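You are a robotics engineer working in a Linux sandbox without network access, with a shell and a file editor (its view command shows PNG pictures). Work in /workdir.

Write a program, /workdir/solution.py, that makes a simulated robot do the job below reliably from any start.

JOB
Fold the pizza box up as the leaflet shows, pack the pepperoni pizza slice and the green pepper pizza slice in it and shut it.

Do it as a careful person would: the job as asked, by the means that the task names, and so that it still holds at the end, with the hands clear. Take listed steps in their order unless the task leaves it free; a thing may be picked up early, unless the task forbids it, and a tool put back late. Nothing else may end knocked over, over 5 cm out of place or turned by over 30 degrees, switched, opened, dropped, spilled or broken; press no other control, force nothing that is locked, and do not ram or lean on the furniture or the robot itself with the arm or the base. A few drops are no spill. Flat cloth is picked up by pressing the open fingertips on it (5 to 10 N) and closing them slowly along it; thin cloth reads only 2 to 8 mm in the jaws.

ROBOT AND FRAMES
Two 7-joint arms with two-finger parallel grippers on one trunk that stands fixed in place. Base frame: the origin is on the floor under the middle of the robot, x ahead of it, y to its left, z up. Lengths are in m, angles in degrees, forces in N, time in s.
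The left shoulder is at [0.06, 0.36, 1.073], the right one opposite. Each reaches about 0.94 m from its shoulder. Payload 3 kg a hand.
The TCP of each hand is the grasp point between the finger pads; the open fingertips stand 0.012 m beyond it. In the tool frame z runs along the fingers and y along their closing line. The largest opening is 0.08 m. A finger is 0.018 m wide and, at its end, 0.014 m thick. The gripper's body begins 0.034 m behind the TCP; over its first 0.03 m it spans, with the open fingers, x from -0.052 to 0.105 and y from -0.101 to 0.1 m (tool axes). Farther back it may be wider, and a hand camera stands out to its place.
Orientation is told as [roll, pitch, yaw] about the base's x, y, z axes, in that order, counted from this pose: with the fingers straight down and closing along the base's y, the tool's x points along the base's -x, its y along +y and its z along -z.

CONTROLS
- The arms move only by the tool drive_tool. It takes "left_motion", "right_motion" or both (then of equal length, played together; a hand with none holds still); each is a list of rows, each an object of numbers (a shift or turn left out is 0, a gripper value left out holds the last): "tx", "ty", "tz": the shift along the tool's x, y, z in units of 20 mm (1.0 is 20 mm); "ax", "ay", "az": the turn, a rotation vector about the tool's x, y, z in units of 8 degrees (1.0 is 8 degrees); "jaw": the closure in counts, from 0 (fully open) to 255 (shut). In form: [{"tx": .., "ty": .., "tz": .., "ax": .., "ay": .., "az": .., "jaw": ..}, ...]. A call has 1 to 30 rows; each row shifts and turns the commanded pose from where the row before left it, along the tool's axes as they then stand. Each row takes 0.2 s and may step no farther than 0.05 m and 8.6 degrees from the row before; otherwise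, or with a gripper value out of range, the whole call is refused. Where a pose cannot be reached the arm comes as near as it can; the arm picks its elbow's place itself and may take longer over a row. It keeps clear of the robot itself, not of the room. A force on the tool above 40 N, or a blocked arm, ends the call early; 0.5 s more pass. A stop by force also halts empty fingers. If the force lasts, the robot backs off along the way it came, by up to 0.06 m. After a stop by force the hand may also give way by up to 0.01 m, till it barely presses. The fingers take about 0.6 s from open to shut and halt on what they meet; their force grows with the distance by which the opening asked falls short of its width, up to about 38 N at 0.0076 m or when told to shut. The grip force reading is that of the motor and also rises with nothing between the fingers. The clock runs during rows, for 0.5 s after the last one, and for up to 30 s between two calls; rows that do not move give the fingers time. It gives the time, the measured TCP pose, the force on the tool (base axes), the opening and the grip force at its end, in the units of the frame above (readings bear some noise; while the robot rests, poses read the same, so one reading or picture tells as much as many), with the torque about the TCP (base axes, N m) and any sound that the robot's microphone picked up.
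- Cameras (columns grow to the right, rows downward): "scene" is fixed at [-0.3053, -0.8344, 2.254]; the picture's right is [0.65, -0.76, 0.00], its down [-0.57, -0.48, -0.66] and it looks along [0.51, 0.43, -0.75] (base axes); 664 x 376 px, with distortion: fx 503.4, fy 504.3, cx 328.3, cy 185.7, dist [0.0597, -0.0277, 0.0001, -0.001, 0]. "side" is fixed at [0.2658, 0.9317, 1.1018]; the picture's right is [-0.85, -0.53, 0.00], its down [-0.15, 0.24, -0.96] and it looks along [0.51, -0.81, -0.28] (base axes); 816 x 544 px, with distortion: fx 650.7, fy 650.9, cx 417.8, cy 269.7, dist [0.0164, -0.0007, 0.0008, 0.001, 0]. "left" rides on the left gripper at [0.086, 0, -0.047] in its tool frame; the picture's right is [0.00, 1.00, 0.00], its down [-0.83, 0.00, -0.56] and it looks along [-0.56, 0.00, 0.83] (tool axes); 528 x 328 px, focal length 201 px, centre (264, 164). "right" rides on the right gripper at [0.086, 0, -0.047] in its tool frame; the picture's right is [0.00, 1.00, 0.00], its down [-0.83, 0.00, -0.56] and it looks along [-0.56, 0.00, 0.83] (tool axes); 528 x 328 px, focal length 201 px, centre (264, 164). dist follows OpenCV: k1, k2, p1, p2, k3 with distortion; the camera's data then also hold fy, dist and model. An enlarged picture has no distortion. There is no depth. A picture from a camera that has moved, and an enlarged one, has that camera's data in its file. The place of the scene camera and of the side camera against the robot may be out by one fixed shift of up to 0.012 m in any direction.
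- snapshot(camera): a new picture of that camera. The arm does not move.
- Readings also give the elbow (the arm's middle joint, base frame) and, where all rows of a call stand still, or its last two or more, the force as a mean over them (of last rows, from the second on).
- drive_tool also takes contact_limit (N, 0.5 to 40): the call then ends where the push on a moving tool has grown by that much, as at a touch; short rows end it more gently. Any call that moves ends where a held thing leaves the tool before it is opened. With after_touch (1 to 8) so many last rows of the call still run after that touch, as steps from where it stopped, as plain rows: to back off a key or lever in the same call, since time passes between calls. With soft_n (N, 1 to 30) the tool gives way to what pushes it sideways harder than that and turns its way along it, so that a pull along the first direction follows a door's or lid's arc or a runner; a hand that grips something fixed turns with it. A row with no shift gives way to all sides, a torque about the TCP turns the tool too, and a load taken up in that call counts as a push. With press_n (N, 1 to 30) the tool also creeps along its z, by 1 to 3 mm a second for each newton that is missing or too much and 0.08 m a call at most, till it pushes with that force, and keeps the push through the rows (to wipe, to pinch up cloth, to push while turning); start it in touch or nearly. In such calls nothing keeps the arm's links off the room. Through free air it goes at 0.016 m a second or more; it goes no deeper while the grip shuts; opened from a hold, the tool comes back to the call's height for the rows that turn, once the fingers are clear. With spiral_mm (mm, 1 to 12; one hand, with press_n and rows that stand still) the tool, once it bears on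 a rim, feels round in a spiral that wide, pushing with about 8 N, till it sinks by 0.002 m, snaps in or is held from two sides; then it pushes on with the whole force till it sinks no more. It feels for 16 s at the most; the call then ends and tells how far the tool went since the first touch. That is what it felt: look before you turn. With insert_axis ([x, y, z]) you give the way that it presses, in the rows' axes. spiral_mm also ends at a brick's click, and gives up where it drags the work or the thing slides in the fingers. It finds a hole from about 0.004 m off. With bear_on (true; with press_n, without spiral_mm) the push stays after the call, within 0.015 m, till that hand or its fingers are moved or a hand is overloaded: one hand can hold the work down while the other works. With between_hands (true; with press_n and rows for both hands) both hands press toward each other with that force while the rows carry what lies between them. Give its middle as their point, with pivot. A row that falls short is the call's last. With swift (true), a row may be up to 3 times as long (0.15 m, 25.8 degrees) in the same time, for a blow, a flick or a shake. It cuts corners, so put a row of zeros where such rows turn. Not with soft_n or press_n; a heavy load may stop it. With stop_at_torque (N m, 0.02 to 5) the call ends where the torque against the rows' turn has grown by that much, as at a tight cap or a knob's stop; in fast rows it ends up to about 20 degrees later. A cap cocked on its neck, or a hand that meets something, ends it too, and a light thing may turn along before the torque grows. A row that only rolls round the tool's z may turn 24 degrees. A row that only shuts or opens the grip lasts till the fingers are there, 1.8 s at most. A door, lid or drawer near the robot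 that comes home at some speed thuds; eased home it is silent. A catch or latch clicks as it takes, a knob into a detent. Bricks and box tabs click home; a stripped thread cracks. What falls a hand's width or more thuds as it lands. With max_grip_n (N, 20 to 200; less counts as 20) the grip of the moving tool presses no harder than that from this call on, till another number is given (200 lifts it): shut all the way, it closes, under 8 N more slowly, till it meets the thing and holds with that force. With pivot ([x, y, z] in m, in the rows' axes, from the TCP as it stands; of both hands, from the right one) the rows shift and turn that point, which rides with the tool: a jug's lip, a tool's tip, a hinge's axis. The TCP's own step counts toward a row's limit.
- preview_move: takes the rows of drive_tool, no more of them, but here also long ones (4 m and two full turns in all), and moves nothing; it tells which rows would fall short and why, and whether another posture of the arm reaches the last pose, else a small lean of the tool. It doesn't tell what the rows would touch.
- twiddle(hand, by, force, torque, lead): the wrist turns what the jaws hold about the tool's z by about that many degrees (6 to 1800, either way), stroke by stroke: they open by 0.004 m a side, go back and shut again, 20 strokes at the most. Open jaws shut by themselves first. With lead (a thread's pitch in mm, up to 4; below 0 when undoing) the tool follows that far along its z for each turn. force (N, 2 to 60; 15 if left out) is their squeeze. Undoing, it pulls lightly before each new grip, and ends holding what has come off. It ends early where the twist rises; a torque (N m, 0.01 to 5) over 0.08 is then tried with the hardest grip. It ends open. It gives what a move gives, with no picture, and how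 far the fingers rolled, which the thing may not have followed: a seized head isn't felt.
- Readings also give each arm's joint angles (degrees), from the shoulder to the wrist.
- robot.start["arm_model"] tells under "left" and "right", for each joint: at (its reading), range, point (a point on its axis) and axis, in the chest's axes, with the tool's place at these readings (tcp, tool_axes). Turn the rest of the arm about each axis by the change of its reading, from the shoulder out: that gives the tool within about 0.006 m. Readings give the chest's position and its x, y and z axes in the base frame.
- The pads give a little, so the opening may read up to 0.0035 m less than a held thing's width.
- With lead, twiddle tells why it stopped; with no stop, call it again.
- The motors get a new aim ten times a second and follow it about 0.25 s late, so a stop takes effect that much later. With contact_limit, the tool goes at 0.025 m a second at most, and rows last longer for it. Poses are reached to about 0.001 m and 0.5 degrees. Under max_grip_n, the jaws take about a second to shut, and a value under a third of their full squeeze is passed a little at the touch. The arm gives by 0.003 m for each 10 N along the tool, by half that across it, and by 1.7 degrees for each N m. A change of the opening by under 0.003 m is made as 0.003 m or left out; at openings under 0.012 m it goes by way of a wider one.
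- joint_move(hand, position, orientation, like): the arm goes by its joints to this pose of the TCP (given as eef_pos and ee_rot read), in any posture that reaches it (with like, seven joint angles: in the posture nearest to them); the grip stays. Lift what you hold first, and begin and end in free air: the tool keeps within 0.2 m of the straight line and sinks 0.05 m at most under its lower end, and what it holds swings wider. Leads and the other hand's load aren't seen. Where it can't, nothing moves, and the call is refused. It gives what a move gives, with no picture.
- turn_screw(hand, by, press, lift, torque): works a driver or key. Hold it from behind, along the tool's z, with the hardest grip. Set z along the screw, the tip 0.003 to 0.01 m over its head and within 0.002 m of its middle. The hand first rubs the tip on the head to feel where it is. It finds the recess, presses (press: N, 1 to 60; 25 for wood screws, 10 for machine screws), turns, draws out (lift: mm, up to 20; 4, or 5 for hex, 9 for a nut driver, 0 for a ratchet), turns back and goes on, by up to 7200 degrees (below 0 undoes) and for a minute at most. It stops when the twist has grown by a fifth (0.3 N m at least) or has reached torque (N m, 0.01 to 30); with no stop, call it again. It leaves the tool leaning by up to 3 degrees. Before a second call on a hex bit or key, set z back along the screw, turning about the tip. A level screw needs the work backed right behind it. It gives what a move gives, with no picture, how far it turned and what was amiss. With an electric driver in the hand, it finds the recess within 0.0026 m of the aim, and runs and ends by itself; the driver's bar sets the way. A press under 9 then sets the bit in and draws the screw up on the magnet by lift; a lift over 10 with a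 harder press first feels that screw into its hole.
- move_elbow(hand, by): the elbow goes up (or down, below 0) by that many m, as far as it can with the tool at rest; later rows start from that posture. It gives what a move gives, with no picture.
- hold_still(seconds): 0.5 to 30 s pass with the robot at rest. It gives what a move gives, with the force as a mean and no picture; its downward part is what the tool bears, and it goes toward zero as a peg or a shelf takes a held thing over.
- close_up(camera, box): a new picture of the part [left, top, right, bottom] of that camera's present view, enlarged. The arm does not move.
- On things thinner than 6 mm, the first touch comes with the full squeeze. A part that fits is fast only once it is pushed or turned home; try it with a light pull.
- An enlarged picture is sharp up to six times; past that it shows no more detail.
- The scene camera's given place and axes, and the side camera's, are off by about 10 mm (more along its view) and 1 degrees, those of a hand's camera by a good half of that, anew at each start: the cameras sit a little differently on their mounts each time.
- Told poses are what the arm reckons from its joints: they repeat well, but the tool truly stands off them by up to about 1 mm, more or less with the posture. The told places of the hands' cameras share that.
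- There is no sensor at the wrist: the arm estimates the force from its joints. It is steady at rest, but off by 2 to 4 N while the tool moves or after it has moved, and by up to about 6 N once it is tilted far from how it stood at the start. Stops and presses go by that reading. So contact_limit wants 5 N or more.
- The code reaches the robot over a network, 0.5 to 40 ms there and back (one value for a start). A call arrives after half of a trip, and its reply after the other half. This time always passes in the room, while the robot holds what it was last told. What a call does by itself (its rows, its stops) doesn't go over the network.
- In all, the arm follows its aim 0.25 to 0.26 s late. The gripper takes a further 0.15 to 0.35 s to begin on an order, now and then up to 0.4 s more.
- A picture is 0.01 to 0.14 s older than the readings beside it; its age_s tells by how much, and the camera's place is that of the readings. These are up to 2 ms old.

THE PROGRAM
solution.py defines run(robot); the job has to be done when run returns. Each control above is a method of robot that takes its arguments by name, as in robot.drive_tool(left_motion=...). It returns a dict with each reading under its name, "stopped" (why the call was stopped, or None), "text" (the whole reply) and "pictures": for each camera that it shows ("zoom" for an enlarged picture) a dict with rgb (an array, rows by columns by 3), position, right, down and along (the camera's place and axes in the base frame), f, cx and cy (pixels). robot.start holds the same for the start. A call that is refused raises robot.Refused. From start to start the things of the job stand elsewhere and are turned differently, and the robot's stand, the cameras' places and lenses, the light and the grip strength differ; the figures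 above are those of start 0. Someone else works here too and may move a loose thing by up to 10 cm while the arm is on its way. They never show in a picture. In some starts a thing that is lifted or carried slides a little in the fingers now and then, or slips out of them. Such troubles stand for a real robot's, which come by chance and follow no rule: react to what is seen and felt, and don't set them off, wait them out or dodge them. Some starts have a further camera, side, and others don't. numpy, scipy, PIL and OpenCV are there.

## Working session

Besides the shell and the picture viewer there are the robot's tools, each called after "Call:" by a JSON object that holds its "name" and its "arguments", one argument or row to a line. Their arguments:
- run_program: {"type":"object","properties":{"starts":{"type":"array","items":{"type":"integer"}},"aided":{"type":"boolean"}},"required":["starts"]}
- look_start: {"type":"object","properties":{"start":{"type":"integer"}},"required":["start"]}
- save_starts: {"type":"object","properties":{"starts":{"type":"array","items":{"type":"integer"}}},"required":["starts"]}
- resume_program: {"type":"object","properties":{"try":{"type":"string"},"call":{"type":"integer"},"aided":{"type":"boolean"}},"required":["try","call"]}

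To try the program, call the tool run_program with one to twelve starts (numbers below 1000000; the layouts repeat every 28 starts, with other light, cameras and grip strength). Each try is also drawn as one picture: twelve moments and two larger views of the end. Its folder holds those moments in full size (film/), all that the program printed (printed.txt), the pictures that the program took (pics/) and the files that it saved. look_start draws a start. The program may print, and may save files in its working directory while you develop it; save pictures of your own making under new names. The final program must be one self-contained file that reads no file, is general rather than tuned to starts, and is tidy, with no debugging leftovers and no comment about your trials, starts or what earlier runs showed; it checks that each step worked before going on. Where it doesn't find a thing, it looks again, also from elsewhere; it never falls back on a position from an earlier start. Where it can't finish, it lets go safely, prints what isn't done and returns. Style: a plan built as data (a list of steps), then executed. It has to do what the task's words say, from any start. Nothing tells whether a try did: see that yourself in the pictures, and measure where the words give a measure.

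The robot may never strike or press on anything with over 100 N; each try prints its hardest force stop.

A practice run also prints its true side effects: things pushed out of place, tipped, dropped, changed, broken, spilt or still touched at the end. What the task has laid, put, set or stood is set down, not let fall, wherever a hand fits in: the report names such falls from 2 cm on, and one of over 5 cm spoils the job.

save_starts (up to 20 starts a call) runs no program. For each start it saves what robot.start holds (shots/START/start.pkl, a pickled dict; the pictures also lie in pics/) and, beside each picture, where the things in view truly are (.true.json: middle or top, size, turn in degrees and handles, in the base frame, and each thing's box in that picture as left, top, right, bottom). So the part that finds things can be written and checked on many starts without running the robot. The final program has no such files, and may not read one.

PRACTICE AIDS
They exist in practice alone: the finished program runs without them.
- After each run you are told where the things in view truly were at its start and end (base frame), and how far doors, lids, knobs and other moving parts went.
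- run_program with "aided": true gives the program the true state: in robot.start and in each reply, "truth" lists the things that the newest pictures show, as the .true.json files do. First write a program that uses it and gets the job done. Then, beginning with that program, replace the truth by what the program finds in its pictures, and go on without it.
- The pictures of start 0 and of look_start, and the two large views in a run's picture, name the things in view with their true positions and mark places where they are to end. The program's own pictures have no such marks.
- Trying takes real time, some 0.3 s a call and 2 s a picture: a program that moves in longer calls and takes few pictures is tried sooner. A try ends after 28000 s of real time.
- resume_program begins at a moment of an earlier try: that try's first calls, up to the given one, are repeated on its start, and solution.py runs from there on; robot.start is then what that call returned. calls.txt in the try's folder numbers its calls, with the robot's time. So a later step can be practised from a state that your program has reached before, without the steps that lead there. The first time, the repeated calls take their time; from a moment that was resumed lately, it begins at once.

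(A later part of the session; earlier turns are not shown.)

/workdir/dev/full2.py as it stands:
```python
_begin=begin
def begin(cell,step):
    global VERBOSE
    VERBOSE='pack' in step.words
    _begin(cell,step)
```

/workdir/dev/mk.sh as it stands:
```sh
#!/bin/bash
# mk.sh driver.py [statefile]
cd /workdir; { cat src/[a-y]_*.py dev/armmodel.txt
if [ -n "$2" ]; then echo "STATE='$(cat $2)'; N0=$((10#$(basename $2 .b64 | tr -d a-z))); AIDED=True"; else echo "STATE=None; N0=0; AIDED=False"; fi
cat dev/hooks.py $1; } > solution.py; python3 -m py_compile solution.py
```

```bash
cd /workdir; cat src/a_base.py; cat src/d_cell.py
```

```text
import copy
import re
from collections import Counter, namedtuple
from functools import partial

import cv2
import numpy as np
from scipy.optimize import least_squares
from scipy.spatial.transform import Rotation

# Lengths are in millimetres and angles in degrees, except in calls to the robot.
HANDS = ("left", "right")
U, V, Z = np.eye(3)
DOWN = np.diag([-1.0, 1.0, -1.0])
CRAMPED, STRETCHED = 240.0, 719.0
PATIENCE = 10


class Trouble(Exception):
    """A step could not be done."""


class Stopped(Trouble):
    """The robot ended a move early."""


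def vec(*xyz):
    return np.array(xyz, float)


def turn(axis, angle):
    return cv2.Rodrigues(np.asarray(axis, float) * np.radians(angle))[0]


def cos(angle):
    return np.cos(np.radians(angle))


def sin(angle):
    return np.sin(np.radians(angle))


def wrap(angle):
    return (angle + 180.0) % 360.0 - 180.0


class Pose:
    """A place and orientation of the TCP, and the opening of the jaws (None keeps it)."""

    def __init__(self, p, R, gap=None):
        self.p, self.R, self.gap = np.array(p, float), R, gap

    def shifted(self, by, gap=None):
        return Pose(self.p + by, self.R, self.gap if gap is None else gap)

    def back(self, by, gap=None):
        return self.shifted(-by * self.R[:, 2], gap)

    def towards(self, other, step, angle):
        """Poses in even steps along the straight way to another pose."""
        rv = Rotation.from_matrix(self.R.T @ other.R).as_rotvec()
        n = int(np.ceil(max(np.linalg.norm(other.p - self.p) / step, np.degrees(np.linalg.norm(rv)) / angle, 1)))
        return [Pose(self.p + (other.p - self.p) * k / n, self.R @ Rotation.from_rotvec(rv * k / n).as_matrix(), other.gap)
                for k in range(1, n + 1)]


class Arm:
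    """Kinematics of one arm, used to choose postures with the elbow up and out."""

    def __init__(self, model, chest, chest_axes, outward):
        A = np.array(chest_axes, float).T
        self.at = np.array(model["at"], float)
        self.range = np.array(model["range"], float)
        self.points = 1000 * (np.array(model["point"]) @ A.T + chest)
        self.axes = np.array(model["axis"]) @ A.T
        self.axes /= np.linalg.norm(self.axes, axis=1)[:, None]
        self.tcp = 1000 * (A @ model["tcp"] + chest)
        self.tool = Rotation.from_matrix(A @ np.array(model["tool_axes"]).T).as_matrix()
        self.outward = outward

    def forward(self, q):
        """The joints' points and axes, and the tool's place and orientation."""
        turns = Rotation.from_rotvec(self.axes * np.radians(q - self.at)[:, None]).as_matrix()
        R, t, points, axes = np.eye(3), np.zeros(3), [], []
        for step, point, axis in zip(turns, self.points, self.axes):
            points.append(R @ point + t)
            axes.append(R @ axis)
            R, t = R @ step, t + R @ (point - step @ point)
        return np.array(points), np.array(axes), R @ self.tcp + t, R @ self.tool

    def compliance(self, q):
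        """How far the tool gives, in millimetres for each newton."""
        points, axes, p, R = self.forward(np.array(q, float))
        J = np.cross(axes, (p - points) / 1000).T
        return J @ np.diag([0.45, 0.45, 0.58, 0.58, 1.0, 1.0, 1.0]) @ J.T + 0.2 * np.eye(3) + 0.12 * np.outer(R[:, 2], R[:, 2])

    def span(self, p, along):
        """How far the wrist is from the shoulder with the TCP at these places and the fingers in this direction."""
        wrist = p - 207 * along - self.points[1]
        lengthwise = (wrist * along).sum(axis=-1)
        return np.hypot(np.linalg.norm(wrist - lengthwise[..., None] * along, axis=-1) - 88, lengthwise)

    def spare(self, p, along):
        """How much farther the arm could stretch."""
        return STRETCHED - self.span(p, along)

    def posture(self, pose, swivel=15.0, near=None, margin=4.0):
        """Joint angles for a pose (next to given ones, if any), and by how much they miss it."""
        def misfit(q):
            points, _, p, R = self.forward(q)
            reach, upper = points[4] - points[0], points[3] - points[0]
            side = np.cross(Z, reach) * self.outward
            side /= np.linalg.norm(side)
            up = np.cross(reach, side) * self.outward / np.linalg.norm(reach)
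            swing = np.degrees(np.arctan2(upper @ side, upper @ up))
            twist = np.degrees(Rotation.from_matrix(R @ pose.R.T).as_rotvec())
            return np.r_[p - pose.p, 2 * twist, 0.02 * (swing - swivel), 0.002 * q[[0, 2, 4]]]

        low, high = self.range[:, 0] + margin, self.range[:, 1] - margin
        best = None
        for guess in [vec(0, 15, 0, 110, 0, 55, roll) for roll in (-45, -150, 60)] if near is None else [near]:
            fit = least_squares(misfit, np.clip(guess, low + 0.1, high - 0.1), bounds=(low, high), x_scale=30.0, max_nfev=60)
            if best is None or fit.cost < best.cost:
                best = fit
            if best.cost < 0.1:
                break
        return best.x, np.linalg.norm(best.fun[:6])


class Rig:
    """The two arms: keeps what they were told and what they last read."""

    def __init__(self, robot):
        self.robot = robot
        self.read = robot.start
        chest, axes = np.array(self.read["chest position"]), self.read["chest axes"]
        self.arms = {h: Arm(self.read["arm_model"][h], chest, axes, 1 if h == "left" else -1) for h in HANDS}
        self.aim = {h: self.pose(h) for h in HANDS}
        self.clicks, self.patience = 0, PATIENCE

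    def call(self, name, **args):
        reply = getattr(self.robot, name)(**args)
        self.clicks += sum(line.count("click") for line in reply["text"].splitlines() if "heard" in line)
        if "left_eef_pos" in reply:
            self.read = reply
        return reply

    def pose(self, hand):
        R = Rotation.from_euler("xyz", self.read[hand + "_ee_rot"], degrees=True).as_matrix() @ DOWN
        return Pose(1000 * np.array(self.read[hand + "_eef_pos"]), R)

    def force(self, hand):
        return np.array(self.read[hand + "_wrist_force"], float)

    def squeeze(self, hand):
        return self.read[hand + "_grip_force"]

    def gap(self, hand):
        return 1000 * self.read[hand + "_grip_width"]

    def give(self, hand, push):
        """How far beyond a thing the aim has to lie for the tool to push it with this force."""
        return self.arms[hand].compliance(self.read[hand + "_joint angles"]) @ push

    def rows(self, hand, poses):
        last, rows = self.aim[hand], []
        for pose in poses:
            shift = last.R.T @ (pose.p - last.p) / 20
            twist = np.degrees(Rotation.from_matrix(last.R.T @ pose.R).as_rotvec()) / 8
            row = {k: round(float(x), 5) for k, x in zip(("tx", "ty", "tz", "ax", "ay", "az"), (*shift, *twist))}
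            if pose.gap is not None:
                row["jaw"] = float(np.clip(255 * (1 - pose.gap / 80), 0, 255))
            rows.append(row)
            last = pose
        return rows

    def line(self, hand, poses, step=40.0, angle=8.0):
        """The rows' poses from the hand's present aim through the given poses."""
        out = [self.aim[hand]]
        for pose in poses:
            out += out[-1].towards(pose, step, angle)
        return out[1:]

    def play(self, paths, carrying=False):
        """Plays one path of poses for each given hand. Card that springs out of the jaws ends it only if it is being carried."""
        n = max(map(len, paths.values()))
        paths = {h: path + [path[-1]] * (n - len(path)) for h, path in paths.items()}
        parts = {h: path[:30] for h, path in paths.items()}
        reply = self.call("drive_tool", **{h + "_motion": self.rows(h, part) for h, part in parts.items()})
        self.aim.update({h: part[-1] for h, part in parts.items()})
        if "held thing" in (reply["stopped"] or "") and self.patience > 0 and not carrying:
            row = min(int(re.search(r"row (\d+)", reply["stopped"]).group(1)), n - 1)
            rest = {h: paths[h][row:] if h in paths else [self.aim[h].shifted(0)] for h in HANDS}
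            self.aim, self.patience = {h: self.pose(h) for h in HANDS}, self.patience - 1
            self.play({h: self.line(h, path[:1], 10, 4) for h, path in rest.items()})
            return self.play({h: rest[h] for h in paths})
        self.confirm(reply, paths)
        if n > 30:
            self.play({h: path[30:] for h, path in paths.items()}, carrying)

    def confirm(self, reply, hands):
        if reply["stopped"]:
            self.aim = {h: self.pose(h) for h in HANDS}
            raise Stopped(reply["stopped"])
        if "out of reach" in reply["text"]:
            self.aim.update({h: self.pose(h) for h in hands})
            raise Trouble("a pose was out of reach")

    def move(self, hand, *poses, step=40.0, angle=8.0, carrying=False):
        self.play({hand: self.line(hand, poses, step, angle)}, carrying)

    def shift(self, hand, by, gap=None, step=40.0):
        self.move(hand, self.aim[hand].shifted(by, gap), step=step)

    def jaws(self, hand, gap, rows=3):
        self.play({hand: [self.aim[hand].shifted(0, gap)] * rows})

    def wait(self, seconds):
        self.call("hold_still", seconds=seconds)

    def postures(self, hand, poses, swivel=15.0, margin=4.0):
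        """Joint angles for poses that follow each other, with the elbow up and out, and the worst miss."""
        best = ([], np.inf)
        for order in (-1, 1):
            angles, misses = [None], []
            for pose in poses[::order]:
                q, miss = self.arms[hand].posture(pose, swivel, angles[-1], margin)
                angles.append(q)
                misses.append(miss)
            best = min(best, (angles[1:][::order], max(misses)), key=lambda each: each[1])
            if best[1] < 1:
                break
        return best

    def swing(self, hand, pose, q):
        """Goes by the joints to a pose in a given posture."""
        angles = Rotation.from_matrix(pose.R @ DOWN).as_euler("xyz", degrees=True)
        reply = self.call("joint_move", hand=hand, position=(pose.p / 1000).tolist(), orientation=angles.tolist(), like=q.tolist())
        self.aim[hand] = Pose(pose.p, pose.R)
        self.confirm(reply, [hand])

    def settle(self, hand, pose):
        """Moves the aim so that the hand's reading comes to a pose. Gives the pose's correction as a function."""
        now, aim = self.pose(hand), self.aim[hand]
        offset, twist = aim.p - now.p, aim.R @ now.R.T

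        def corrected(other):
            return Pose(other.p + offset, twist @ other.R, other.gap)

        self.move(hand, corrected(pose), step=3.0)
        return corrected

    def touch(self, hand, pose):
        """Lowers the hand onto what it should meet at a pose. Gives how much higher it met it."""
        self.move(hand, pose.shifted(10 * Z), step=20)
        self.play({hand: self.line(hand, [pose.shifted(2 * Z)], 4) + pose.shifted(2 * Z).towards(pose.shifted(self.give(hand, -6 * Z) - Z), 1.2, 8)})
        return self.pose(hand).p[2] - pose.p[2]


class Frame:
    """A set of axes u, v, z. On the box, u runs across it, v toward its lid and z up from the table."""

    def __init__(self, origin, axes):
        self.origin = np.array(origin, float)
        self.axes = axes if np.ndim(axes) else turn(Z, axes)
        self.yaw = np.degrees(np.arctan2(self.axes[1, 0], self.axes[0, 0]))

    def point(self, *at):
        return self.origin + self.axes @ vec(*at)

    def way(self, *along):
        return self.axes @ vec(*along)

    def local(self, p):
        return (np.asarray(p) - self.origin) @ self.axes

    def turned(self, about, axis, angle):
        """These axes, turned about a line through one of their points."""
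        R = turn(axis, angle)
        return Frame(self.point(*(about - R @ about)), self.axes @ R)

    def nudged(self, by):
        """These axes, shifted along themselves and turned by a rotation vector."""
        return Frame(self.point(*by[:3]), self.axes @ turn(by[3:], 1.0))

    def pose(self, at, R, spot=(0, 0, 12), gap=None):
        """The pose that brings a spot of the tool to a point, with the orientation R in these axes."""
        return Pose(self.point(*(vec(*at) - R @ vec(*spot))), self.axes @ R, gap)


def tool(along, camera):
    """The orientation with the fingers along one direction and the camera toward another."""
    z = vec(*along) / np.linalg.norm(along)
    y = np.cross(z, camera)
    y /= np.linalg.norm(y)
    return np.c_[np.cross(y, z), y, z]


def grip(yaw, *leans):
    """Fingers down, turned about z and then leant about further axes. At yaw 0 the jaws close along v."""
    R = turn(Z, yaw) @ DOWN
    for axis, angle in leans:
        R = turn(axis, angle) @ R
    return R


def lowest(R, gap):
    """The middle of the fingertips' lowest corner, edge or face, in tool axes."""
    corners = np.array([(x, y, 12) for x in (-9, 9) for y in (-gap / 2 - 14, gap / 2 + 14)], float)
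    height = corners @ R[2]
    return corners[height < height.min() + 0.05].mean(axis=0)


def between(keys, step):
    """Rows of numbers from key to key, changing by no more than a step."""
    keys = np.array(keys, float)
    return [a + (b - a) * k for a, b in zip(keys, keys[1:]) for k in np.linspace(0, 1, int(np.max(np.abs(b - a) / step)) + 2)[1:]]


def stepped(make, keys):
    """A path through keys along which the opening changes in steps that the jaws can follow."""
    path = []
    for a, b in zip(np.array(keys, float), np.array(keys[1:], float)):
        first, last = make(*a), make(*b)
        n = max(1, round(abs(first.gap - last.gap) / 4), int(np.linalg.norm(first.p - last.p) / 12))
        for k in range(1, n + 1):
            path += [make(*(a + (b - a) * (k - lag) / n)).shifted(0, make(*(a + (b - a) * k / n)).gap) for lag in (0.7, 0.3, 0)]
    return path


LOCAL = Frame((0, 0, 0), 0.0)
SLICES = ("green pepper", "pepperoni")
LID = ("back wall", "lid")
MATCH = 0.45
PARK = {"left": Pose((400, 500, 1100), DOWN, 80), "right": Pose((400, -500, 1100), DOWN, 80)}
SURVEY = {"left": Pose((520, 280, 1130), grip(0, (V, 18)), 80), "right": Pose((520, -220, 1130), grip(0, (V, 18)), 80)}

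# Corners of the gripper's body, its camera and the wrist, in tool axes.
HULL = np.array([(x, y, z) for xs, ys, zs in (((-31, 31), (-103, 0, 103), (-34, -108)), ((108,), (-17, 17), (-48, -81)), ((-53,), (0,), (-43,)),
                                              ((-55, 55), (0,), (-200, -270)), ((0,), (-55, 55), (-200, -270)))
                 for x in xs for y in ys for z in zs], float)


def hull(pose):
    half = (80 if pose.gap is None else pose.gap) / 2 + 14
    return pose.p + np.vstack([(0, -half, 12), (0, half, 12), HULL]) @ pose.R.T


def hand_parts(pose, gap):
    """The corners of a gripper's body and of each of its fingers."""
    finger = np.array([(x, gap / 2 + y, z) for x in (-11, 11) for y, z in ((-2, 14), (18, 14), (-2, -25), (45, -25))])
    return [pose.p + part @ pose.R.T for part in (HULL, finger, finger * (1, -1, 1))]


def outline(box, folds, spacing=40.0):
    """Points along the edges of all panels."""
    return np.vstack([place(frame, np.vstack([[(*p, 0) for p in PANELS[name][3]], *rim(PANELS[name][3], spacing)[0]]))
                      for name, frame in panels(box, folds).items()])


class Cell:
    """The robot with what it knows of the table: where the box lies, how far it is folded, and where there is room."""

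    def __init__(self, robot):
        self.rig = Rig(robot)
        self.mounts = {hand: np.zeros(6) for hand in HANDS}
        self.calibrated = set()
        self.box, self.folds, self.room, self.hold = None, {}, None, None
        # Where each slice was last seen, those in the box, the one that is on its way there, and the place that the first one left free.
        self.slices, self.packed, self.astray, self.vacated = {}, [], None, None

    def shoot(self, hand):
        picture = self.rig.call("snapshot", camera=hand)["pictures"][hand]
        shot = Shot(hand, picture, self.rig.pose(hand).p)
        if self.room:
            shot.bare = np.uint8(self.room.bare(self.view(shot)))
        for each in HANDS:
            for part in hand_parts(self.rig.pose(each), self.rig.gap(each)):
                if ((part - shot.origin) @ shot.axes[:, 2]).min() > 10:
                    cv2.fillConvexPoly(shot.bare, cv2.convexHull(np.int32(self.view(shot).project(part))), 0)
        return shot

    def view(self, shot):
        return shot.corrected(self.mounts[shot.hand])

    def top(self, shape={}):
        """The height of the box's highest edge."""
        return TABLE + 30 if self.box is None else max(outline(self.box, {**self.folds, **shape})[:, 2].max(), TABLE + 30)

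    def aloft(self, hand, pose, level):
        """A pose above a given one, over a level and far enough from the shoulder and from tall things for the hand to turn."""
        pose = pose.shifted(Z * max(0, level - hull(pose)[:, 2].min()))
        pose = pose.shifted(U * max(0, CRAMPED + 50 - self.rig.arms[hand].span(pose.p, pose.R[:, 2])))
        return pose.shifted(-U * np.clip(125 - self.room.clearance(pose.p), 0, 90)) if self.room else pose

    def travel(self, hand, pose, then=(), swivel=15.0):
        """Goes over everything on the table to a pose, in a posture that can go on to further poses."""
        rig, level = self.rig, self.top() + 25
        for extra in (0, 40, 90, 150):
            start, end = (self.aloft(hand, each, level + extra) for each in (rig.aim[hand], pose))
            first = rig.arms[hand].posture(start, near=np.array(rig.read[hand + "_joint angles"], float))[0]
            angles, miss = rig.postures(hand, [end, pose, *then], swivel)
            way = [hull(Pose(*rig.arms[hand].forward(first + (angles[0] - first) * k)[2:])) for k in np.linspace(0, 1, 12)]
            if np.min(way, axis=(0, 1))[2] > level - 12:
                break
        if miss > 3:
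            raise Trouble("a pose was out of reach")
        if np.linalg.norm(start.p - rig.aim[hand].p) > 1:
            rig.move(hand, rig.aim[hand].shifted(Z * (start.p - rig.aim[hand].p)), start)
        try:
            rig.swing(hand, end, angles[0])
        except rig.robot.Refused:
            rig.move(hand, end)
        if np.linalg.norm(end.p - pose.p) > 1 or pose.gap is not None and abs(pose.gap - rig.gap(hand)) > 3:
            rig.move(hand, pose.shifted(Z * (end.p - pose.p)), pose, step=25)

    def park(self, hand):
        if np.linalg.norm(self.rig.pose(hand).p - PARK[hand].p) > 30:
            self.travel(hand, PARK[hand])

    def aside(self, hand):
        """Makes sure that a hand is out of the other's way."""
        if np.linalg.norm((self.rig.pose(hand).p - self.box.origin)[:2]) < 330:
            self.park(hand)

    def overviews(self):
        """Pictures of the whole table by both hands, from one pair of places after another."""
        for shift in ((0, 0, 0), (60, -110, 0), (-40, 130, 30)):
            for hand in HANDS[::1 if shift[1] > 0 else -1]:
                self.travel(hand, SURVEY[hand].shifted(vec(*shift)))
            yield [self.view(self.shoot(hand)) for hand in HANDS]

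    def survey(self):
        """Finds the box, the slices and the free room, from as many places as it takes."""
        shots = []
        for pair in self.overviews():
            shots += pair
            self.box = self.find_box(pair)
            for name in SLICES:
                found, score = best_of(find_slice(shot, name, vec(720, -100, TABLE + BOARD + SLICE), 420) for shot in pair)
                if score > MATCH:
                    self.slices[name] = found
            if len(shots) > 2 and self.box is not None and len(self.slices) == len(SLICES):
                self.room = Room(shots, self.box, self.slices.values())
                return
        raise Trouble("the box or a slice is not to be seen")

    def relocate(self, shapes):
        """Measures the box anew, and searches the table for it if it is not where it was."""
        overviews = self.overviews()
        while True:
            try:
                return self.inspect("left", None, shapes)
            except Trouble:
                pair = next(overviews, None)
                if pair is None:
                    raise
                self.box = self.find_box(pair) or self.box

    def find_box(self, shots):
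        """The box wherever it lies, or None."""
        best = (40, None)
        for half in (0, 180):
            guess = search_box(shots, self.folds, np.arange(450, 950, 16), np.arange(-400, 650, 16), half + np.arange(-90, 90, 6))
            for shot in shots:
                box, _, _, fits = fit_box([shot], np.zeros(6), guess, self.folds, calibrate=True, reaches=(14, 6, 3))
                good, wrong = sum(fits.values())
                best = max(best, (good - 5 * wrong, box), key=lambda each: each[0])
        return best[1]

    def calibrate(self, hand):
        """Finds how a hand's camera sits on its mount, from pictures of the box taken while the hand turns on the spot."""
        if self.calibrated:
            self.overlook(other(hand), 1)
        self.park(other(hand))
        spot = vec(*self.box.point(0, 30, 0)[:2], self.top() + 170)
        shoulder = self.rig.arms[hand].points[1] * (1, 1, 0) + spot * Z
        while self.rig.arms[hand].spare(spot, -Z) < 40 or self.room.clearance(spot) < 125:
            spot += 0.02 * (shoulder - spot)
        yaws = (-190, -80, 30) if hand == "left" else (170, 60, -50)
        poses = [Pose(spot, grip(yaw), 80) for yaw in yaws]
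        self.travel(hand, poses[0], poses[1:])
        shots = [self.shoot(hand)]
        for pose in poses[1:]:
            self.rig.move(hand, pose, angle=20)
            shots.append(self.shoot(hand))
        for y in (-170, 170):
            pose = Pose(vec(min(spot[0], 540), spot[1] + y, spot[2] + 30), grip(0), 80)
            if self.rig.arms[hand].spare(pose.p, -Z) > 20:
                self.rig.move(hand, pose)
                shots.append(self.shoot(hand))
        loose = slack(self.folds)
        for guess, unsure in ((lambda: self.box, (2, 0.2) if self.calibrated else (60, 20)), (lambda: self.find_box(shots) or self.box, (60, 20))):
            box, folds, mount, fits = fit_box(shots, np.zeros(6), guess(), self.folds, loose, True, (16, 8, 4, 2), unsure)
            if trusty(fits, 200):
                self.box, self.folds, self.mounts[hand] = box, folds, mount
                self.calibrated.add(hand)
                return
        raise Trouble("the %s camera does not make out the box" % hand)

    def look(self, hand, loose=None, shapes=()):
        """Measures the box and its loose folds with a hand's camera. Of other shapes that it may have, one is taken if it fits clearly better."""
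        shot, known, near = self.shoot(hand), self.box, np.arange(-120, 121, 8.0)

        def fit(shape, far, reaches=(12, 6, 3, 2)):
            folds, guess = {**self.folds, **shape}, known
            if far:
                guess = search_box([self.view(shot)], folds, known.origin[0] + near, known.origin[1] + near, known.yaw + np.arange(-40, 41, 4))
            free = {**slack(folds), **(loose or {}), **dict.fromkeys(shape, 12.0)}
            box, folds, _, fits = fit_box([shot], self.mounts[hand], guess, folds, free, False, reaches, (60, 20) if far else (4, 1.5))
            doubt = 8 + sum((folds[name] - angle) ** 2 for name, angle in shape.items()) / 50 if shape else 0
            return sum(fits.values()) @ (1, -2) - doubt, box, folds, fits

        for far in (False, True):
            tries = [fit({}, far, (4, 3, 2))] + [fit(shape, far) for shape in ({}, *shapes)]
            _, box, folds, self.fits = max(tries, key=lambda each: each[0])
            if len(tries) > 2: print("MERIT", np.array([each[0] for each in tries]).round())
            if trusty(self.fits, 30) or far and self.astray and trusty(self.fits, 60, 0.4):  # A fallen slice spoils part of the outline.
                self.box, self.folds = box, folds
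                return
        raise Trouble("the box is not where it was")

    def overlook(self, hand, e, loose=None, shapes=()):
        """Looks down on the box from over its front (e = -1) or back (e = 1) end, where its place shows best."""
        self.travel(hand, self.within(hand, self.box.pose((0, 60 * e, 150), grip(-90 * e), gap=80)))
        self.look(hand, loose, shapes)

    def inspect(self, hand, loose=None, shapes=()):
        """Looks at the box from above its side, where the lid's angle shows best."""
        s = 1 if hand == "left" else -1
        self.aside(other(hand))
        eye = self.box.pose((s * 110, 40, max(240, *(self.top(shape) - TABLE + 30 for shape in ({}, *shapes)))), grip(90 + 90 * s), gap=80)
        self.travel(hand, self.within(hand, eye))
        self.look(hand, loose, shapes)

    def within(self, hand, pose):
        """A pose as near to a given one as the hand's reach and the tall things let it be."""
        arm = self.rig.arms[hand]
        for _ in range(40):
            if arm.spare(pose.p, pose.R[:, 2]) > 30 and self.room.clearance(hull(pose)).min() > 15:
                break
            pose = pose.shifted(0.012 * (arm.points[1] - pose.p) * (1, 1, 0))
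        return pose

    def angle(self, *names):
        return sum(self.folds.get(name, 0.0) for name in names)


def slack(folds):
    """The folds that shift a little by themselves: a raised lid, and raised sides and their open ears till the front wall holds them."""
    angle = Counter(folds)
    sides = [name for name in PANELS if name.endswith("side") and angle[name] > 10 and angle["front wall"] < 78]
    ears = [name for name in PANELS if PANELS[name][0] in sides and angle[PANELS[name][0]] > 60 and angle[name] < 10]
    return {**dict.fromkeys(sides + [name for name in LID if angle["back wall"] > 10], 2.0), **dict.fromkeys(ears, 4.0)}


def other(hand):
    return HANDS[1 - HANDS.index(hand)]


def trusty(fits, least, share=0.15):
    good, wrong = sum(fits.values())
    return good >= least and wrong <= share * good
```

```bash
cd /workdir; cat src/c_see.py; ls runs/122_start1042 | head -30; cat runs/122_start1042/printed.txt; tail -150 runs/122_start1042/calls.txt | cut -c1-160
```

```text
class Shot:
    """A picture of a hand's camera. Its tone is 0 on the blue table, about 0.5 on grey things and 1 on the card."""

    def __init__(self, hand, picture, tcp):
        self.hand, self.tcp, self.f = hand, tcp, picture["f"]
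        self.origin = 1000 * np.array(picture["position"], float)
        self.axes = Rotation.from_matrix(np.c_[picture["right"], picture["down"], picture["along"]]).as_matrix()
        self.centre = vec(picture["cx"], picture["cy"]) - 0.5
        self.rgb = np.asarray(picture["rgb"], np.float32)
        soft = cv2.GaussianBlur(self.rgb, (0, 0), 0.8) + 6
        warmth = np.log(soft[..., 0] / soft[..., 2])
        blue = (warmth < -0.15) & (soft[..., 2] > 60)
        self.tone = (warmth - (np.median(warmth[blue]) if blue.sum() > 500 else -0.38)) / 0.76
        self.step = self.rgb[..., 0] - self.rgb[..., 2]
        self.bare = np.ones(self.tone.shape, np.uint8)

    def corrected(self, mount, sag=np.zeros(6)):
        """This picture, with the camera shifted and turned on its mount, and the hand off its told pose by a sag."""
        shot, lean = copy.copy(self), turn(sag[3:], 1.0)
        shot.origin = self.tcp + sag[:3] + lean @ (self.origin + self.axes @ mount[:3] - self.tcp)
        shot.axes = lean @ self.axes @ turn(mount[3:], 1.0)
        return shot

    def project(self, points):
        seen = (points - self.origin) @ self.axes
        return self.centre + self.f * seen[..., :2] / np.maximum(seen[..., 2:], 1e-3)

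    @staticmethod
    def sample(image, pixels, outside=0.5):
        flat = np.clip(pixels, -9, 9999).reshape(-1, 2).astype(np.float32)
        flat = np.pad(flat, ((0, -len(flat) % 1024), (0, 0))).reshape(-1, 1024, 2)
        values = cv2.remap(image, flat, None, cv2.INTER_LINEAR, borderValue=(outside,) * 3)
        return values.reshape(-1, *image.shape[2:])[:pixels.size // 2].reshape(*pixels.shape[:-1], *image.shape[2:])


def rim(outline, spacing):
    """Points along an outline, each with the direction of its edge."""
    points, ways = [], []
    for a, b in zip(outline, outline[1:] + outline[:1]):
        a, b = vec(*a, 0), vec(*b, 0)
        length = np.linalg.norm(b - a)
        n = int(length / spacing + 0.4)
        points += [a + (b - a) * (k + 0.5) / n for k in range(n)]
        ways += [(b - a) / length] * n
    return np.array(points), np.array(ways)


RIMS = {name: rim(outline, 7.0) for name, (_, _, _, outline) in PANELS.items()}


def place(frame, points):
    return frame.origin + points @ frame.axes.T


def match_outline(shot, box, folds, reach):
    """Pairs points on the outline of the box as it should look with the card-to-table edges within some pixels of them."""
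    frames = panels(box, folds)
    cover = np.zeros(3 * np.array(shot.tone.shape), np.uint8)
    corners = {}
    for name, frame in frames.items():
        solid = np.array([(u, v, z) for z in (0, CARD) for u, v in PANELS[name][3]], float)
        corners[name] = np.clip(shot.project(place(frame, solid)), -3000, 3000)
        for face in np.split(corners[name], 2):
            cv2.fillPoly(cover, [np.int32(face * 48)], 1, shift=4)
    steps = np.arange(-reach - 4, reach + 4.1, 0.5)
    matches = []
    for name, frame in frames.items():
        points, ways = RIMS[name]
        low, high = (shot.project(place(frame, points + Z * z)) for z in (0, CARD))
        along = shot.project(place(frame, points + ways)) - low
        normal = along[:, ::-1] * (1, -1) / (np.linalg.norm(along, axis=1)[:, None] + 1e-9)
        normal *= np.sign(((low - corners[name].mean(axis=0)) * normal).sum(axis=1))[:, None]
        top = ((high - low) * normal).sum(axis=1) > 0
        pixel = np.where(top[:, None], high, low)
        free = sum(shot.sample(cover, 3 * (pixel + k * normal), 1) for k in (0.7, 1.5, 2.5, 5)) == 0
        lines = pixel[:, None] + steps[:, None] * normal[:, None]
        tone, step = shot.sample(shot.tone, lines), shot.sample(shot.step, lines, 0)
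        edge = (np.minimum(tone[:, :-16], tone[:, 2:-14]) > 0.72) & (np.maximum(tone[:, 14:-2], tone[:, 16:]) < 0.3)
        edge &= shot.sample(shot.bare, lines[:, 8:-8], 0) > 0
        drop = (step[:, 7:-9] - step[:, 9:-7]) * edge / (1 + (steps[8:-8] / reach) ** 2)
        inside, outside = pixel - 2.5 * normal, pixel + 3 * normal
        wrong = free & (shot.sample(cover, 3 * inside, 0) > 0) & (shot.sample(shot.bare, outside, 0) > 0)
        wrong &= (shot.sample(shot.tone, inside) < 0.3) | (shot.sample(shot.tone, outside) > 0.85)
        found, offsets = free & (drop.max(axis=1) > 5), []
        for profile, k in zip(step[found], drop[found].argmax(axis=1) + 8):
            fall = np.maximum(profile[k - 4:k + 4] - profile[k - 3:k + 5], 0) ** 2
            offsets.append(fall @ (steps[k - 4:k + 4] + 0.25) / fall.sum())
        matches.append((name, (points + np.outer(top, Z * CARD))[found], pixel[found] + normal[found] * np.array(offsets)[:, None],
                        normal[found], wrong.sum()))
    return matches


def fit_box(shots, mount, box, folds, loose=None, calibrate=False, reaches=(12, 6, 3, 2), unsure=(60, 20)):
    """Fits the box's place to one camera's pictures; with it the loose folds (name: how unsure) and, if asked, the mount.

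    Gives the box, its folds, the mount, and for each panel how many outline points fit and how many are plainly wrong.
    """
    loose = loose or {}
    stands = [next(k for k, other in enumerate(shots) if np.linalg.norm(other.tcp - shot.tcp) < 3) for shot in shots]
    stands = np.unique(stands, return_inverse=True)[1]
    start = np.r_[box.origin[:2], box.yaw, [folds.get(name, 0.0) for name in loose], mount, np.zeros(6 * stands.max() + 6)]
    spread = np.r_[unsure[0], unsure, list(loose.values()), vec(6, 6, 6, 0.6, 0.6, 0.6) * (1 if calibrate else 1e-3),
                   [0.4, 0.4, 0.6, 0.2, 0.2, 0.1] * (stands.max() + 1)]

    def unpack(x):
        x = start + x * spread
        sixes = x[3 + len(loose):].reshape(-1, 6)
        views = [shot.corrected(sixes[0], sixes[1 + k]) for shot, k in zip(shots, stands)]
        return Frame((*x[:2], box.origin[2]), x[2]), {**folds, **dict(zip(loose, x[3:]))}, sixes[0], views

    def misses(x, matches):
        at, bent, _, views = unpack(x)
        frames = panels(at, bent)
        return [(name, ((view.project(place(frames[name], points)) - pixels) * normals).sum(axis=1), wrong)
                for view, found in zip(views, matches) for name, points, pixels, normals, wrong in found]

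    def cost(x, matches, scale):
        miss = np.concatenate([each for _, each, _ in misses(x, matches)])
        return np.r_[np.sign(miss) * np.sqrt(np.log1p((miss / scale) ** 2)), x]

    x = np.zeros(len(start))
    for reach in reaches:
        at, bent, _, views = unpack(x)
        matches = [match_outline(view, at, bent, reach) for view in views]
        x = least_squares(cost, x, args=(matches, reach / 4), method="lm", max_nfev=8 * len(x)).x
    fits = {name: np.zeros(2, int) for name in PANELS}
    for name, miss, wrong in misses(x, matches):
        fits[name] += (np.abs(miss) < 1.2).sum(), wrong
    return (*unpack(x)[:3], fits)


def search_box(shots, folds, xs, ys, yaws):
    """The place on a grid at which the box covers the most card and the least table, with table all round it."""
    flat = Frame((0, 0, 0), 0)
    inner, plan = [], np.zeros((800, 800), np.uint8)
    for name, (_, _, _, outline) in PANELS.items():
        frame, points = panel(flat, name, folds), rim(outline, 45.0 if name != "wall top" else 999.0)[0].reshape(-1, 3)
        middle = vec(*np.mean(outline, axis=0), 0)
        inner += list(place(frame, points + 10 * (middle - points) / np.linalg.norm(middle - points, axis=1)[:, None]))
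        cv2.fillPoly(plan, [np.int32(place(frame, np.array([(*p, 0) for p in outline]))[:, :2] + 400)], 1)
    ring = max(cv2.findContours(cv2.dilate(plan, np.ones((25, 25))), cv2.RETR_EXTERNAL, cv2.CHAIN_APPROX_NONE)[0], key=len)[::30, 0] - 400.0
    points = np.vstack([inner, np.c_[ring, np.zeros(len(ring))]])
    weights = np.r_[np.ones(len(inner)), -0.5 * np.ones(len(ring))] / len(inner)
    maps = [cv2.GaussianBlur(np.float32(shot.tone > 0.75) - np.float32(shot.tone < 0.25), (0, 0), 2) for shot in shots]
    grid = np.array([(x, y, TABLE) for x in xs for y in ys])
    best = []
    for yaw in yaws:
        placed = grid[:, None] + points @ turn(Z, yaw).T
        score = sum(shot.sample(image, shot.project(placed), 0) for shot, image in zip(shots, maps)) @ weights
        best.append((score.max(), Frame(grid[score.argmax()], yaw)))
    return max(best, key=lambda each: each[0])[1]


def top_view(shot, image, frame, us, vs, outside):
    """A picture as it lies on a level plane: rows along the frame's u, columns along its v."""
    u, v = np.meshgrid(us, vs, indexing="ij")
    return shot.sample(image, shot.project(place(frame, np.dstack([u, v, 0 * u]))), outside)


HUES = np.float32([(0, 1, 0), (1.5, -1.5, 0), (0, 0.7, -0.7)])


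def slice_pattern(name, step):
    """The top of a slice in a dark margin: cheese, four toppings in a zigzag, sauce and crust."""
    image = np.full((121, 273, 3), (140, 105, 65), np.float32)
    image[7:114, 7:266] = 190, 80, 55
    image[7:114, 7:222] = 245, 235, 165
    image[14:107, 234:258] = 228, 172, 95
    for k in range(4):
        if name == "pepperoni":
            cv2.circle(image, (42 + 50 * k, 60 + 17 * (-1) ** k), 25, (185, 80, 78), -1)
        else:
            cv2.circle(image, (42 + 50 * k, 60 - 17 * (-1) ** k), 23, (95, 110, 55), 6)
    frame = (np.arange(-(half // step), half // step + 1) * step * 2 + 2 * half for half in (30, 68))
    rows, columns = (np.int32(each) for each in frame)
    return np.ascontiguousarray(cv2.GaussianBlur(image, (0, 0), 1.5 * step)[rows][:, columns])


def find_slice(shot, name, around, radius):
    """The axes of a slice whose top is level with a point and within a distance of it, and how well it matches (0 to 1)."""
    best, image = (-1.0, Frame(around, 0.0)), cv2.transform(shot.rgb, HUES)
    for step, turns in ((2.5, np.arange(0, 360, 6)), (1.0, np.arange(-4.5, 5, 1.5))):
        pattern, guess = cv2.transform(slice_pattern(name, step), HUES), best[1]
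        us, vs = (np.arange(-(radius // step) - n // 2, radius // step + n // 2 + 1) * step for n in pattern.shape[:2])
        best, margin = (-1.0, guess), round(7 / step)
        cheese = np.s_[margin:-margin, margin:-4 * margin]
        for angle in turns:
            frame = Frame(guess.origin, guess.yaw + angle)
            view = top_view(shot, image, frame, us, vs, 0)
            scores = sum(cv2.matchTemplate(view[part], pattern[part], cv2.TM_CCOEFF_NORMED) for part in (np.s_[:], cheese)) / 2
            spot = np.unravel_index(scores.argmax(), scores.shape)
            if scores[spot] > best[0]:
                best = (scores[spot], Frame(frame.point(*(vec(*spot) - radius // step) * step, 0), frame.yaw))
        radius = 8
    return best[1], float(best[0])


def find_fallen(shot, name, around, radius):
    """The same for a slice that may lie aslant, or on a wall of the box."""
    image = cv2.transform(shot.rgb, HUES)

    def features(picture, step):
        margin = round(7 / step)
        parts = [(part - part.mean(axis=(0, 1))).ravel() for part in (picture, picture[margin:-margin, margin:-4 * margin])]
        return np.concatenate([part / (np.linalg.norm(part) + 1) for part in parts]) / np.sqrt(2)

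    def refined(frame, step):
        pattern = cv2.transform(slice_pattern(name, step), HUES)
        us, vs = (np.arange(1 - n, n) * step / 2 for n in pattern.shape[:2])

        def seen(by):
            return features(cv2.GaussianBlur(top_view(shot, image, frame.nudged(by), us, vs, 0), (0, 0), 1.5)[::2, ::2], step)

        def slopes(by):
            return np.transpose([seen(by + each) - seen(by - each) for each in np.eye(6) / 2])

        wanted = features(pattern, step)
        by = least_squares(lambda by: seen(by) - wanted, np.zeros(6), slopes, x_scale=8.0, max_nfev=25, ftol=1e-3).x
        return frame.nudged(by), float(seen(by) @ wanted)

    guesses = [find_slice(shot, name, vec(*around[:2], TABLE + height), radius)[0] for height in (25, 45, 65)]
    rough = best_of(refined(guess.nudged(vec(0, 0, 0, pitch, 0, 0)), 4.0) for guess in guesses for pitch in (-25, 0, 25))[0]
    toppings, score = best_of(refined(each, 1.5) for each in (rough, rough.nudged(vec(0, -19, 0, 0, 0, 180))))
    return Frame(toppings.point(0, 0, -3), toppings.axes), score


def best_of(finds):
    return max(finds, key=lambda each: each[1])


class Room:
    """Where the table is free, seen from above. Low things are the board and the slices; all else counts as tall."""

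    STEP, XS, YS = 5.0, np.arange(100, 1300, 5.0), np.arange(-800, 1100, 5.0)
    low = BOARD + SLICE + 4

    def __init__(self, shots, box, slices):
        level = Frame((0, 0, TABLE), 0.0)
        free = np.zeros((len(self.XS), len(self.YS)), np.uint8)
        for shot in shots:
            blue = np.float32((shot.tone < 0.25) & (shot.rgb[..., 2] > 70))
            free |= top_view(shot, blue, level, self.XS, self.YS, 0) > 0.5
        _, labels, sizes, _ = cv2.connectedComponentsWithStats(cv2.morphologyEx(free, cv2.MORPH_OPEN, np.ones((3, 3))))
        free = np.uint8((labels > 0) & (sizes[labels, cv2.CC_STAT_AREA] > 0.15 * sizes[1:, cv2.CC_STAT_AREA].max()))
        fronts = self.XS[free.argmax(axis=0)][free.sum(axis=0) > 40]
        self.edge = float(np.percentile(fronts, 30))
        for _, _, _, outline in PANELS.values():
            corners = self.cells(place(box, np.array([(*p, 0) for p in outline], float)))
            cv2.fillPoly(free, [corners[:, ::-1].copy()], 1)
            cv2.polylines(free, [corners[:, ::-1].copy()], True, 1, 4)
        free[self.XS < self.edge + 20] = 1
        free = cv2.morphologyEx(free, cv2.MORPH_CLOSE, np.ones((4, 4)))
        low = np.zeros_like(free)
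        for each in slices:
            cv2.line(low, *(tuple(map(int, self.cells(each.point(0, v, 0))[::-1])) for v in (-50, 50)), 1, 38)
        self.maps = [self.STEP * (cv2.distanceTransform(mask, cv2.DIST_L2, 5) - cv2.distanceTransform(1 - mask, cv2.DIST_L2, 5))
                     for mask in (free, free | low)]

    def cells(self, points):
        return np.int32(np.round((points[..., :2] - (self.XS[0], self.YS[0])) / self.STEP))

    def clearance(self, points):
        """How far each point is from the things on the table."""
        cells = np.clip(self.cells(points), 0, (len(self.XS) - 1, len(self.YS) - 1))
        anything, tall = (each[cells[..., 0], cells[..., 1]] for each in self.maps)
        height = points[..., 2] - TABLE
        return np.minimum(np.maximum(anything, 3 * (height - self.low)), tall + 0.2 * height)

    def bare(self, shot):
        """The pixels of a picture whose rays pass the other things by and end on free table."""
        rows, columns = np.indices(shot.tone.shape)
        rays = np.dstack([columns - shot.centre[0], rows - shot.centre[1], np.full(rows.shape, shot.f)]) @ shot.axes.T
        ends, passing = (shot.origin + rays * (z - shot.origin[2]) / np.minimum(rays[..., 2:], -1) for z in (TABLE, TABLE + BOARD))
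        return (np.minimum(self.clearance(ends), self.clearance(passing)) > 14) & (ends[..., 0] > self.edge + 8)
calls.txt
film
film.png
pics
printed.txt
solution.py
The pepperoni slice slipped from the jaws.
Could not pack one slice: the pepperoni slice has been moved.
The pepperoni slice slipped from the jaws.
The pepperoni slice slipped from the jaws.
The pepperoni slice slipped from the jaws.
The pepperoni slice slipped from the jaws.
The pepperoni slice slipped from the jaws.
Not done: pack one slice; pack the other slice; swing the lid over with its wings inside; shut the lid with its flap inside.
429 920.8 s joint_move
430 923.0 s drive_tool
431 923.0 s snapshot
432 925.7 s drive_tool
433 927.0 s drive_tool
434 927.7 s drive_tool
435 928.7 s drive_tool
436 929.8 s drive_tool
437 931.8 s drive_tool
438 933.3 s hold_still
439 934.3 s hold_still
440 935.4 s hold_still
441 936.9 s drive_tool
442 938.9 s drive_tool
443 940.4 s hold_still
444 944.5 s drive_tool
445 945.5 s hold_still
446 946.6 s hold_still
447 946.6 s snapshot
448 948.8 s drive_tool
449 951.2 s joint_move
450 953.5 s drive_tool
451 953.5 s snapshot
452 957.0 s drive_tool
453 958.4 s joint_move
454 960.3 s drive_tool
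455 960.4 s snapshot
456 963.0 s drive_tool
457 963.7 s drive_tool
458 965.2 s drive_tool
459 966.8 s drive_tool
460 968.7 s drive_tool
461 971.2 s joint_move
462 974.4 s joint_move
463 974.4 s snapshot
464 978.7 s joint_move
465 981.3 s joint_move
466 982.4 s drive_tool
467 982.5 s snapshot
468 985.6 s drive_tool
469 987.2 s joint_move
470 989.3 s drive_tool
471 989.3 s snapshot
472 991.9 s drive_tool
473 993.2 s drive_tool
474 994.0 s drive_tool
475 994.9 s drive_tool
476 996.0 s drive_tool
477 997.2 s drive_tool
478 998.0 s drive_tool
479 998.7 s drive_tool
480 1000.2 s hold_still
481 1003.9 s drive_tool
482 1004.9 s hold_still
483 1006.0 s hold_still
484 1006.0 s snapshot
485 1008.2 s drive_tool
486 1010.0 s joint_move
487 1011.5 s drive_tool
488 1011.5 s snapshot
489 1014.7 s drive_tool
490 1016.3 s joint_move
491 1018.2 s drive_tool
492 1018.2 s snapshot
493 1021.0 s drive_tool
494 1022.4 s drive_tool
495 1023.1 s drive_tool
496 1024.0 s drive_tool
497 1025.1 s drive_tool
498 1026.4 s drive_tool
499 1027.1 s drive_tool
500 1027.8 s drive_tool
501 1029.4 s hold_still
502 1033.1 s drive_tool
503 1034.1 s hold_still
504 1035.1 s hold_still
505 1035.1 s snapshot
506 1037.4 s drive_tool
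507 1039.2 s joint_move
508 1040.8 s drive_tool
509 1040.8 s snapshot
510 1043.8 s drive_tool
511 1045.3 s joint_move
512 1047.2 s drive_tool
513 1047.2 s snapshot
514 1049.6 s drive_tool
515 1051.0 s drive_tool
516 1051.7 s drive_tool
517 1052.6 s drive_tool
518 1053.7 s drive_tool
519 1055.1 s drive_tool
520 1055.8 s drive_tool
521 1056.5 s drive_tool
522 1058.0 s hold_still
523 1061.7 s drive_tool
524 1062.8 s hold_still
525 1063.8 s hold_still
526 1063.8 s snapshot
527 1065.9 s drive_tool
528 1067.6 s joint_move
529 1069.1 s drive_tool
530 1069.1 s snapshot
531 1072.2 s drive_tool
532 1073.7 s joint_move
533 1075.8 s drive_tool
534 1075.9 s snapshot
535 1078.4 s drive_tool
536 1079.7 s drive_tool
537 1080.5 s drive_tool
538 1081.4 s drive_tool
539 1082.5 s drive_tool
540 1083.8 s drive_tool
541 1084.5 s drive_tool
542 1085.2 s drive_tool
543 1086.7 s hold_still
544 1087.8 s hold_still
545 1088.8 s hold_still
546 1092.5 s drive_tool
547 1093.5 s hold_still
548 1094.5 s hold_still
549 1094.5 s snapshot
550 1096.8 s drive_tool
551 1099.2 s joint_move
552 1101.5 s drive_tool
553 1101.5 s snapshot
554 1104.5 s drive_tool
555 1106.0 s joint_move
556 1107.9 s drive_tool
557 1107.9 s snapshot
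558 1110.2 s drive_tool
559 1111.5 s drive_tool
560 1112.3 s drive_tool
561 1113.2 s drive_tool
562 1114.3 s drive_tool
563 1115.5 s drive_tool
564 1116.2 s drive_tool
565 1116.9 s drive_tool
566 1118.5 s hold_still
567 1119.5 s hold_still
568 1120.5 s hold_still
569 1124.2 s drive_tool
570 1125.2 s hold_still
571 1126.2 s hold_still
572 1126.3 s snapshot
573 1127.1 s drive_tool
574 1127.8 s drive_tool
575 1129.4 s drive_tool
576 1130.9 s drive_tool
577 1132.8 s drive_tool
578 1136.4 s joint_move
```

```bash
cd /workdir; dev/mk.sh dev/full2.py; cat dev/sum.sh
```

```text
#!/bin/bash
# sum.sh N : brief log of the last N runs
cd /workdir; for d in $(ls -d runs/* | tail -$1); do python3 - $d <<'P'
import sys,re
st='';out=[];errs=[];end='?';t=''
for l in open(sys.argv[1]+'/log.txt'):
    l=l.rstrip()
    if l.startswith('STATE'): st=l; continue
    if l.startswith(('MERIT','SLICE','SLIDE','CAL','FETCH')) or 'held thing' in l and l.startswith('STOP'): continue
    if l.startswith('PLACED') and max(map(float,l[8:-1].split()))<6: continue
    if l.startswith('LOOK'):
        e=re.search(r'err \[(.*?)\]',l); mv=float(re.search(r'moved ([\d.]+)',l).group(1)); g,w=map(int,re.search(r'\[ *(\d+) +(\d+)\] ',l[l.index('moved'):]).groups())
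        e=[abs(float(x)) for x in e.group(1).split()] if e else [0,0,0]
        errs.append(max(e[:2]))
        if max(e[:2])<3.5 and e[2]<1 and mv<(25 if 'side' in st else 10) and w<0.1*g and g>40: continue
    if l.startswith('SOUND') and 'click' in l: continue
    if l.startswith('The box is folded'): end='OK'; continue
    if l.startswith('TIMES'): t=l.split()[1]; continue
    out.append('   '+('['+' '.join(st.split()[1:2]+st.split()[-2:])+'] ' if st else '')+l[:150]); 
print('==',sys.argv[1][5:],end,t,'s; worst look %.1f'%max(errs or [0])); 
for o in out: print(o)
P
done
```

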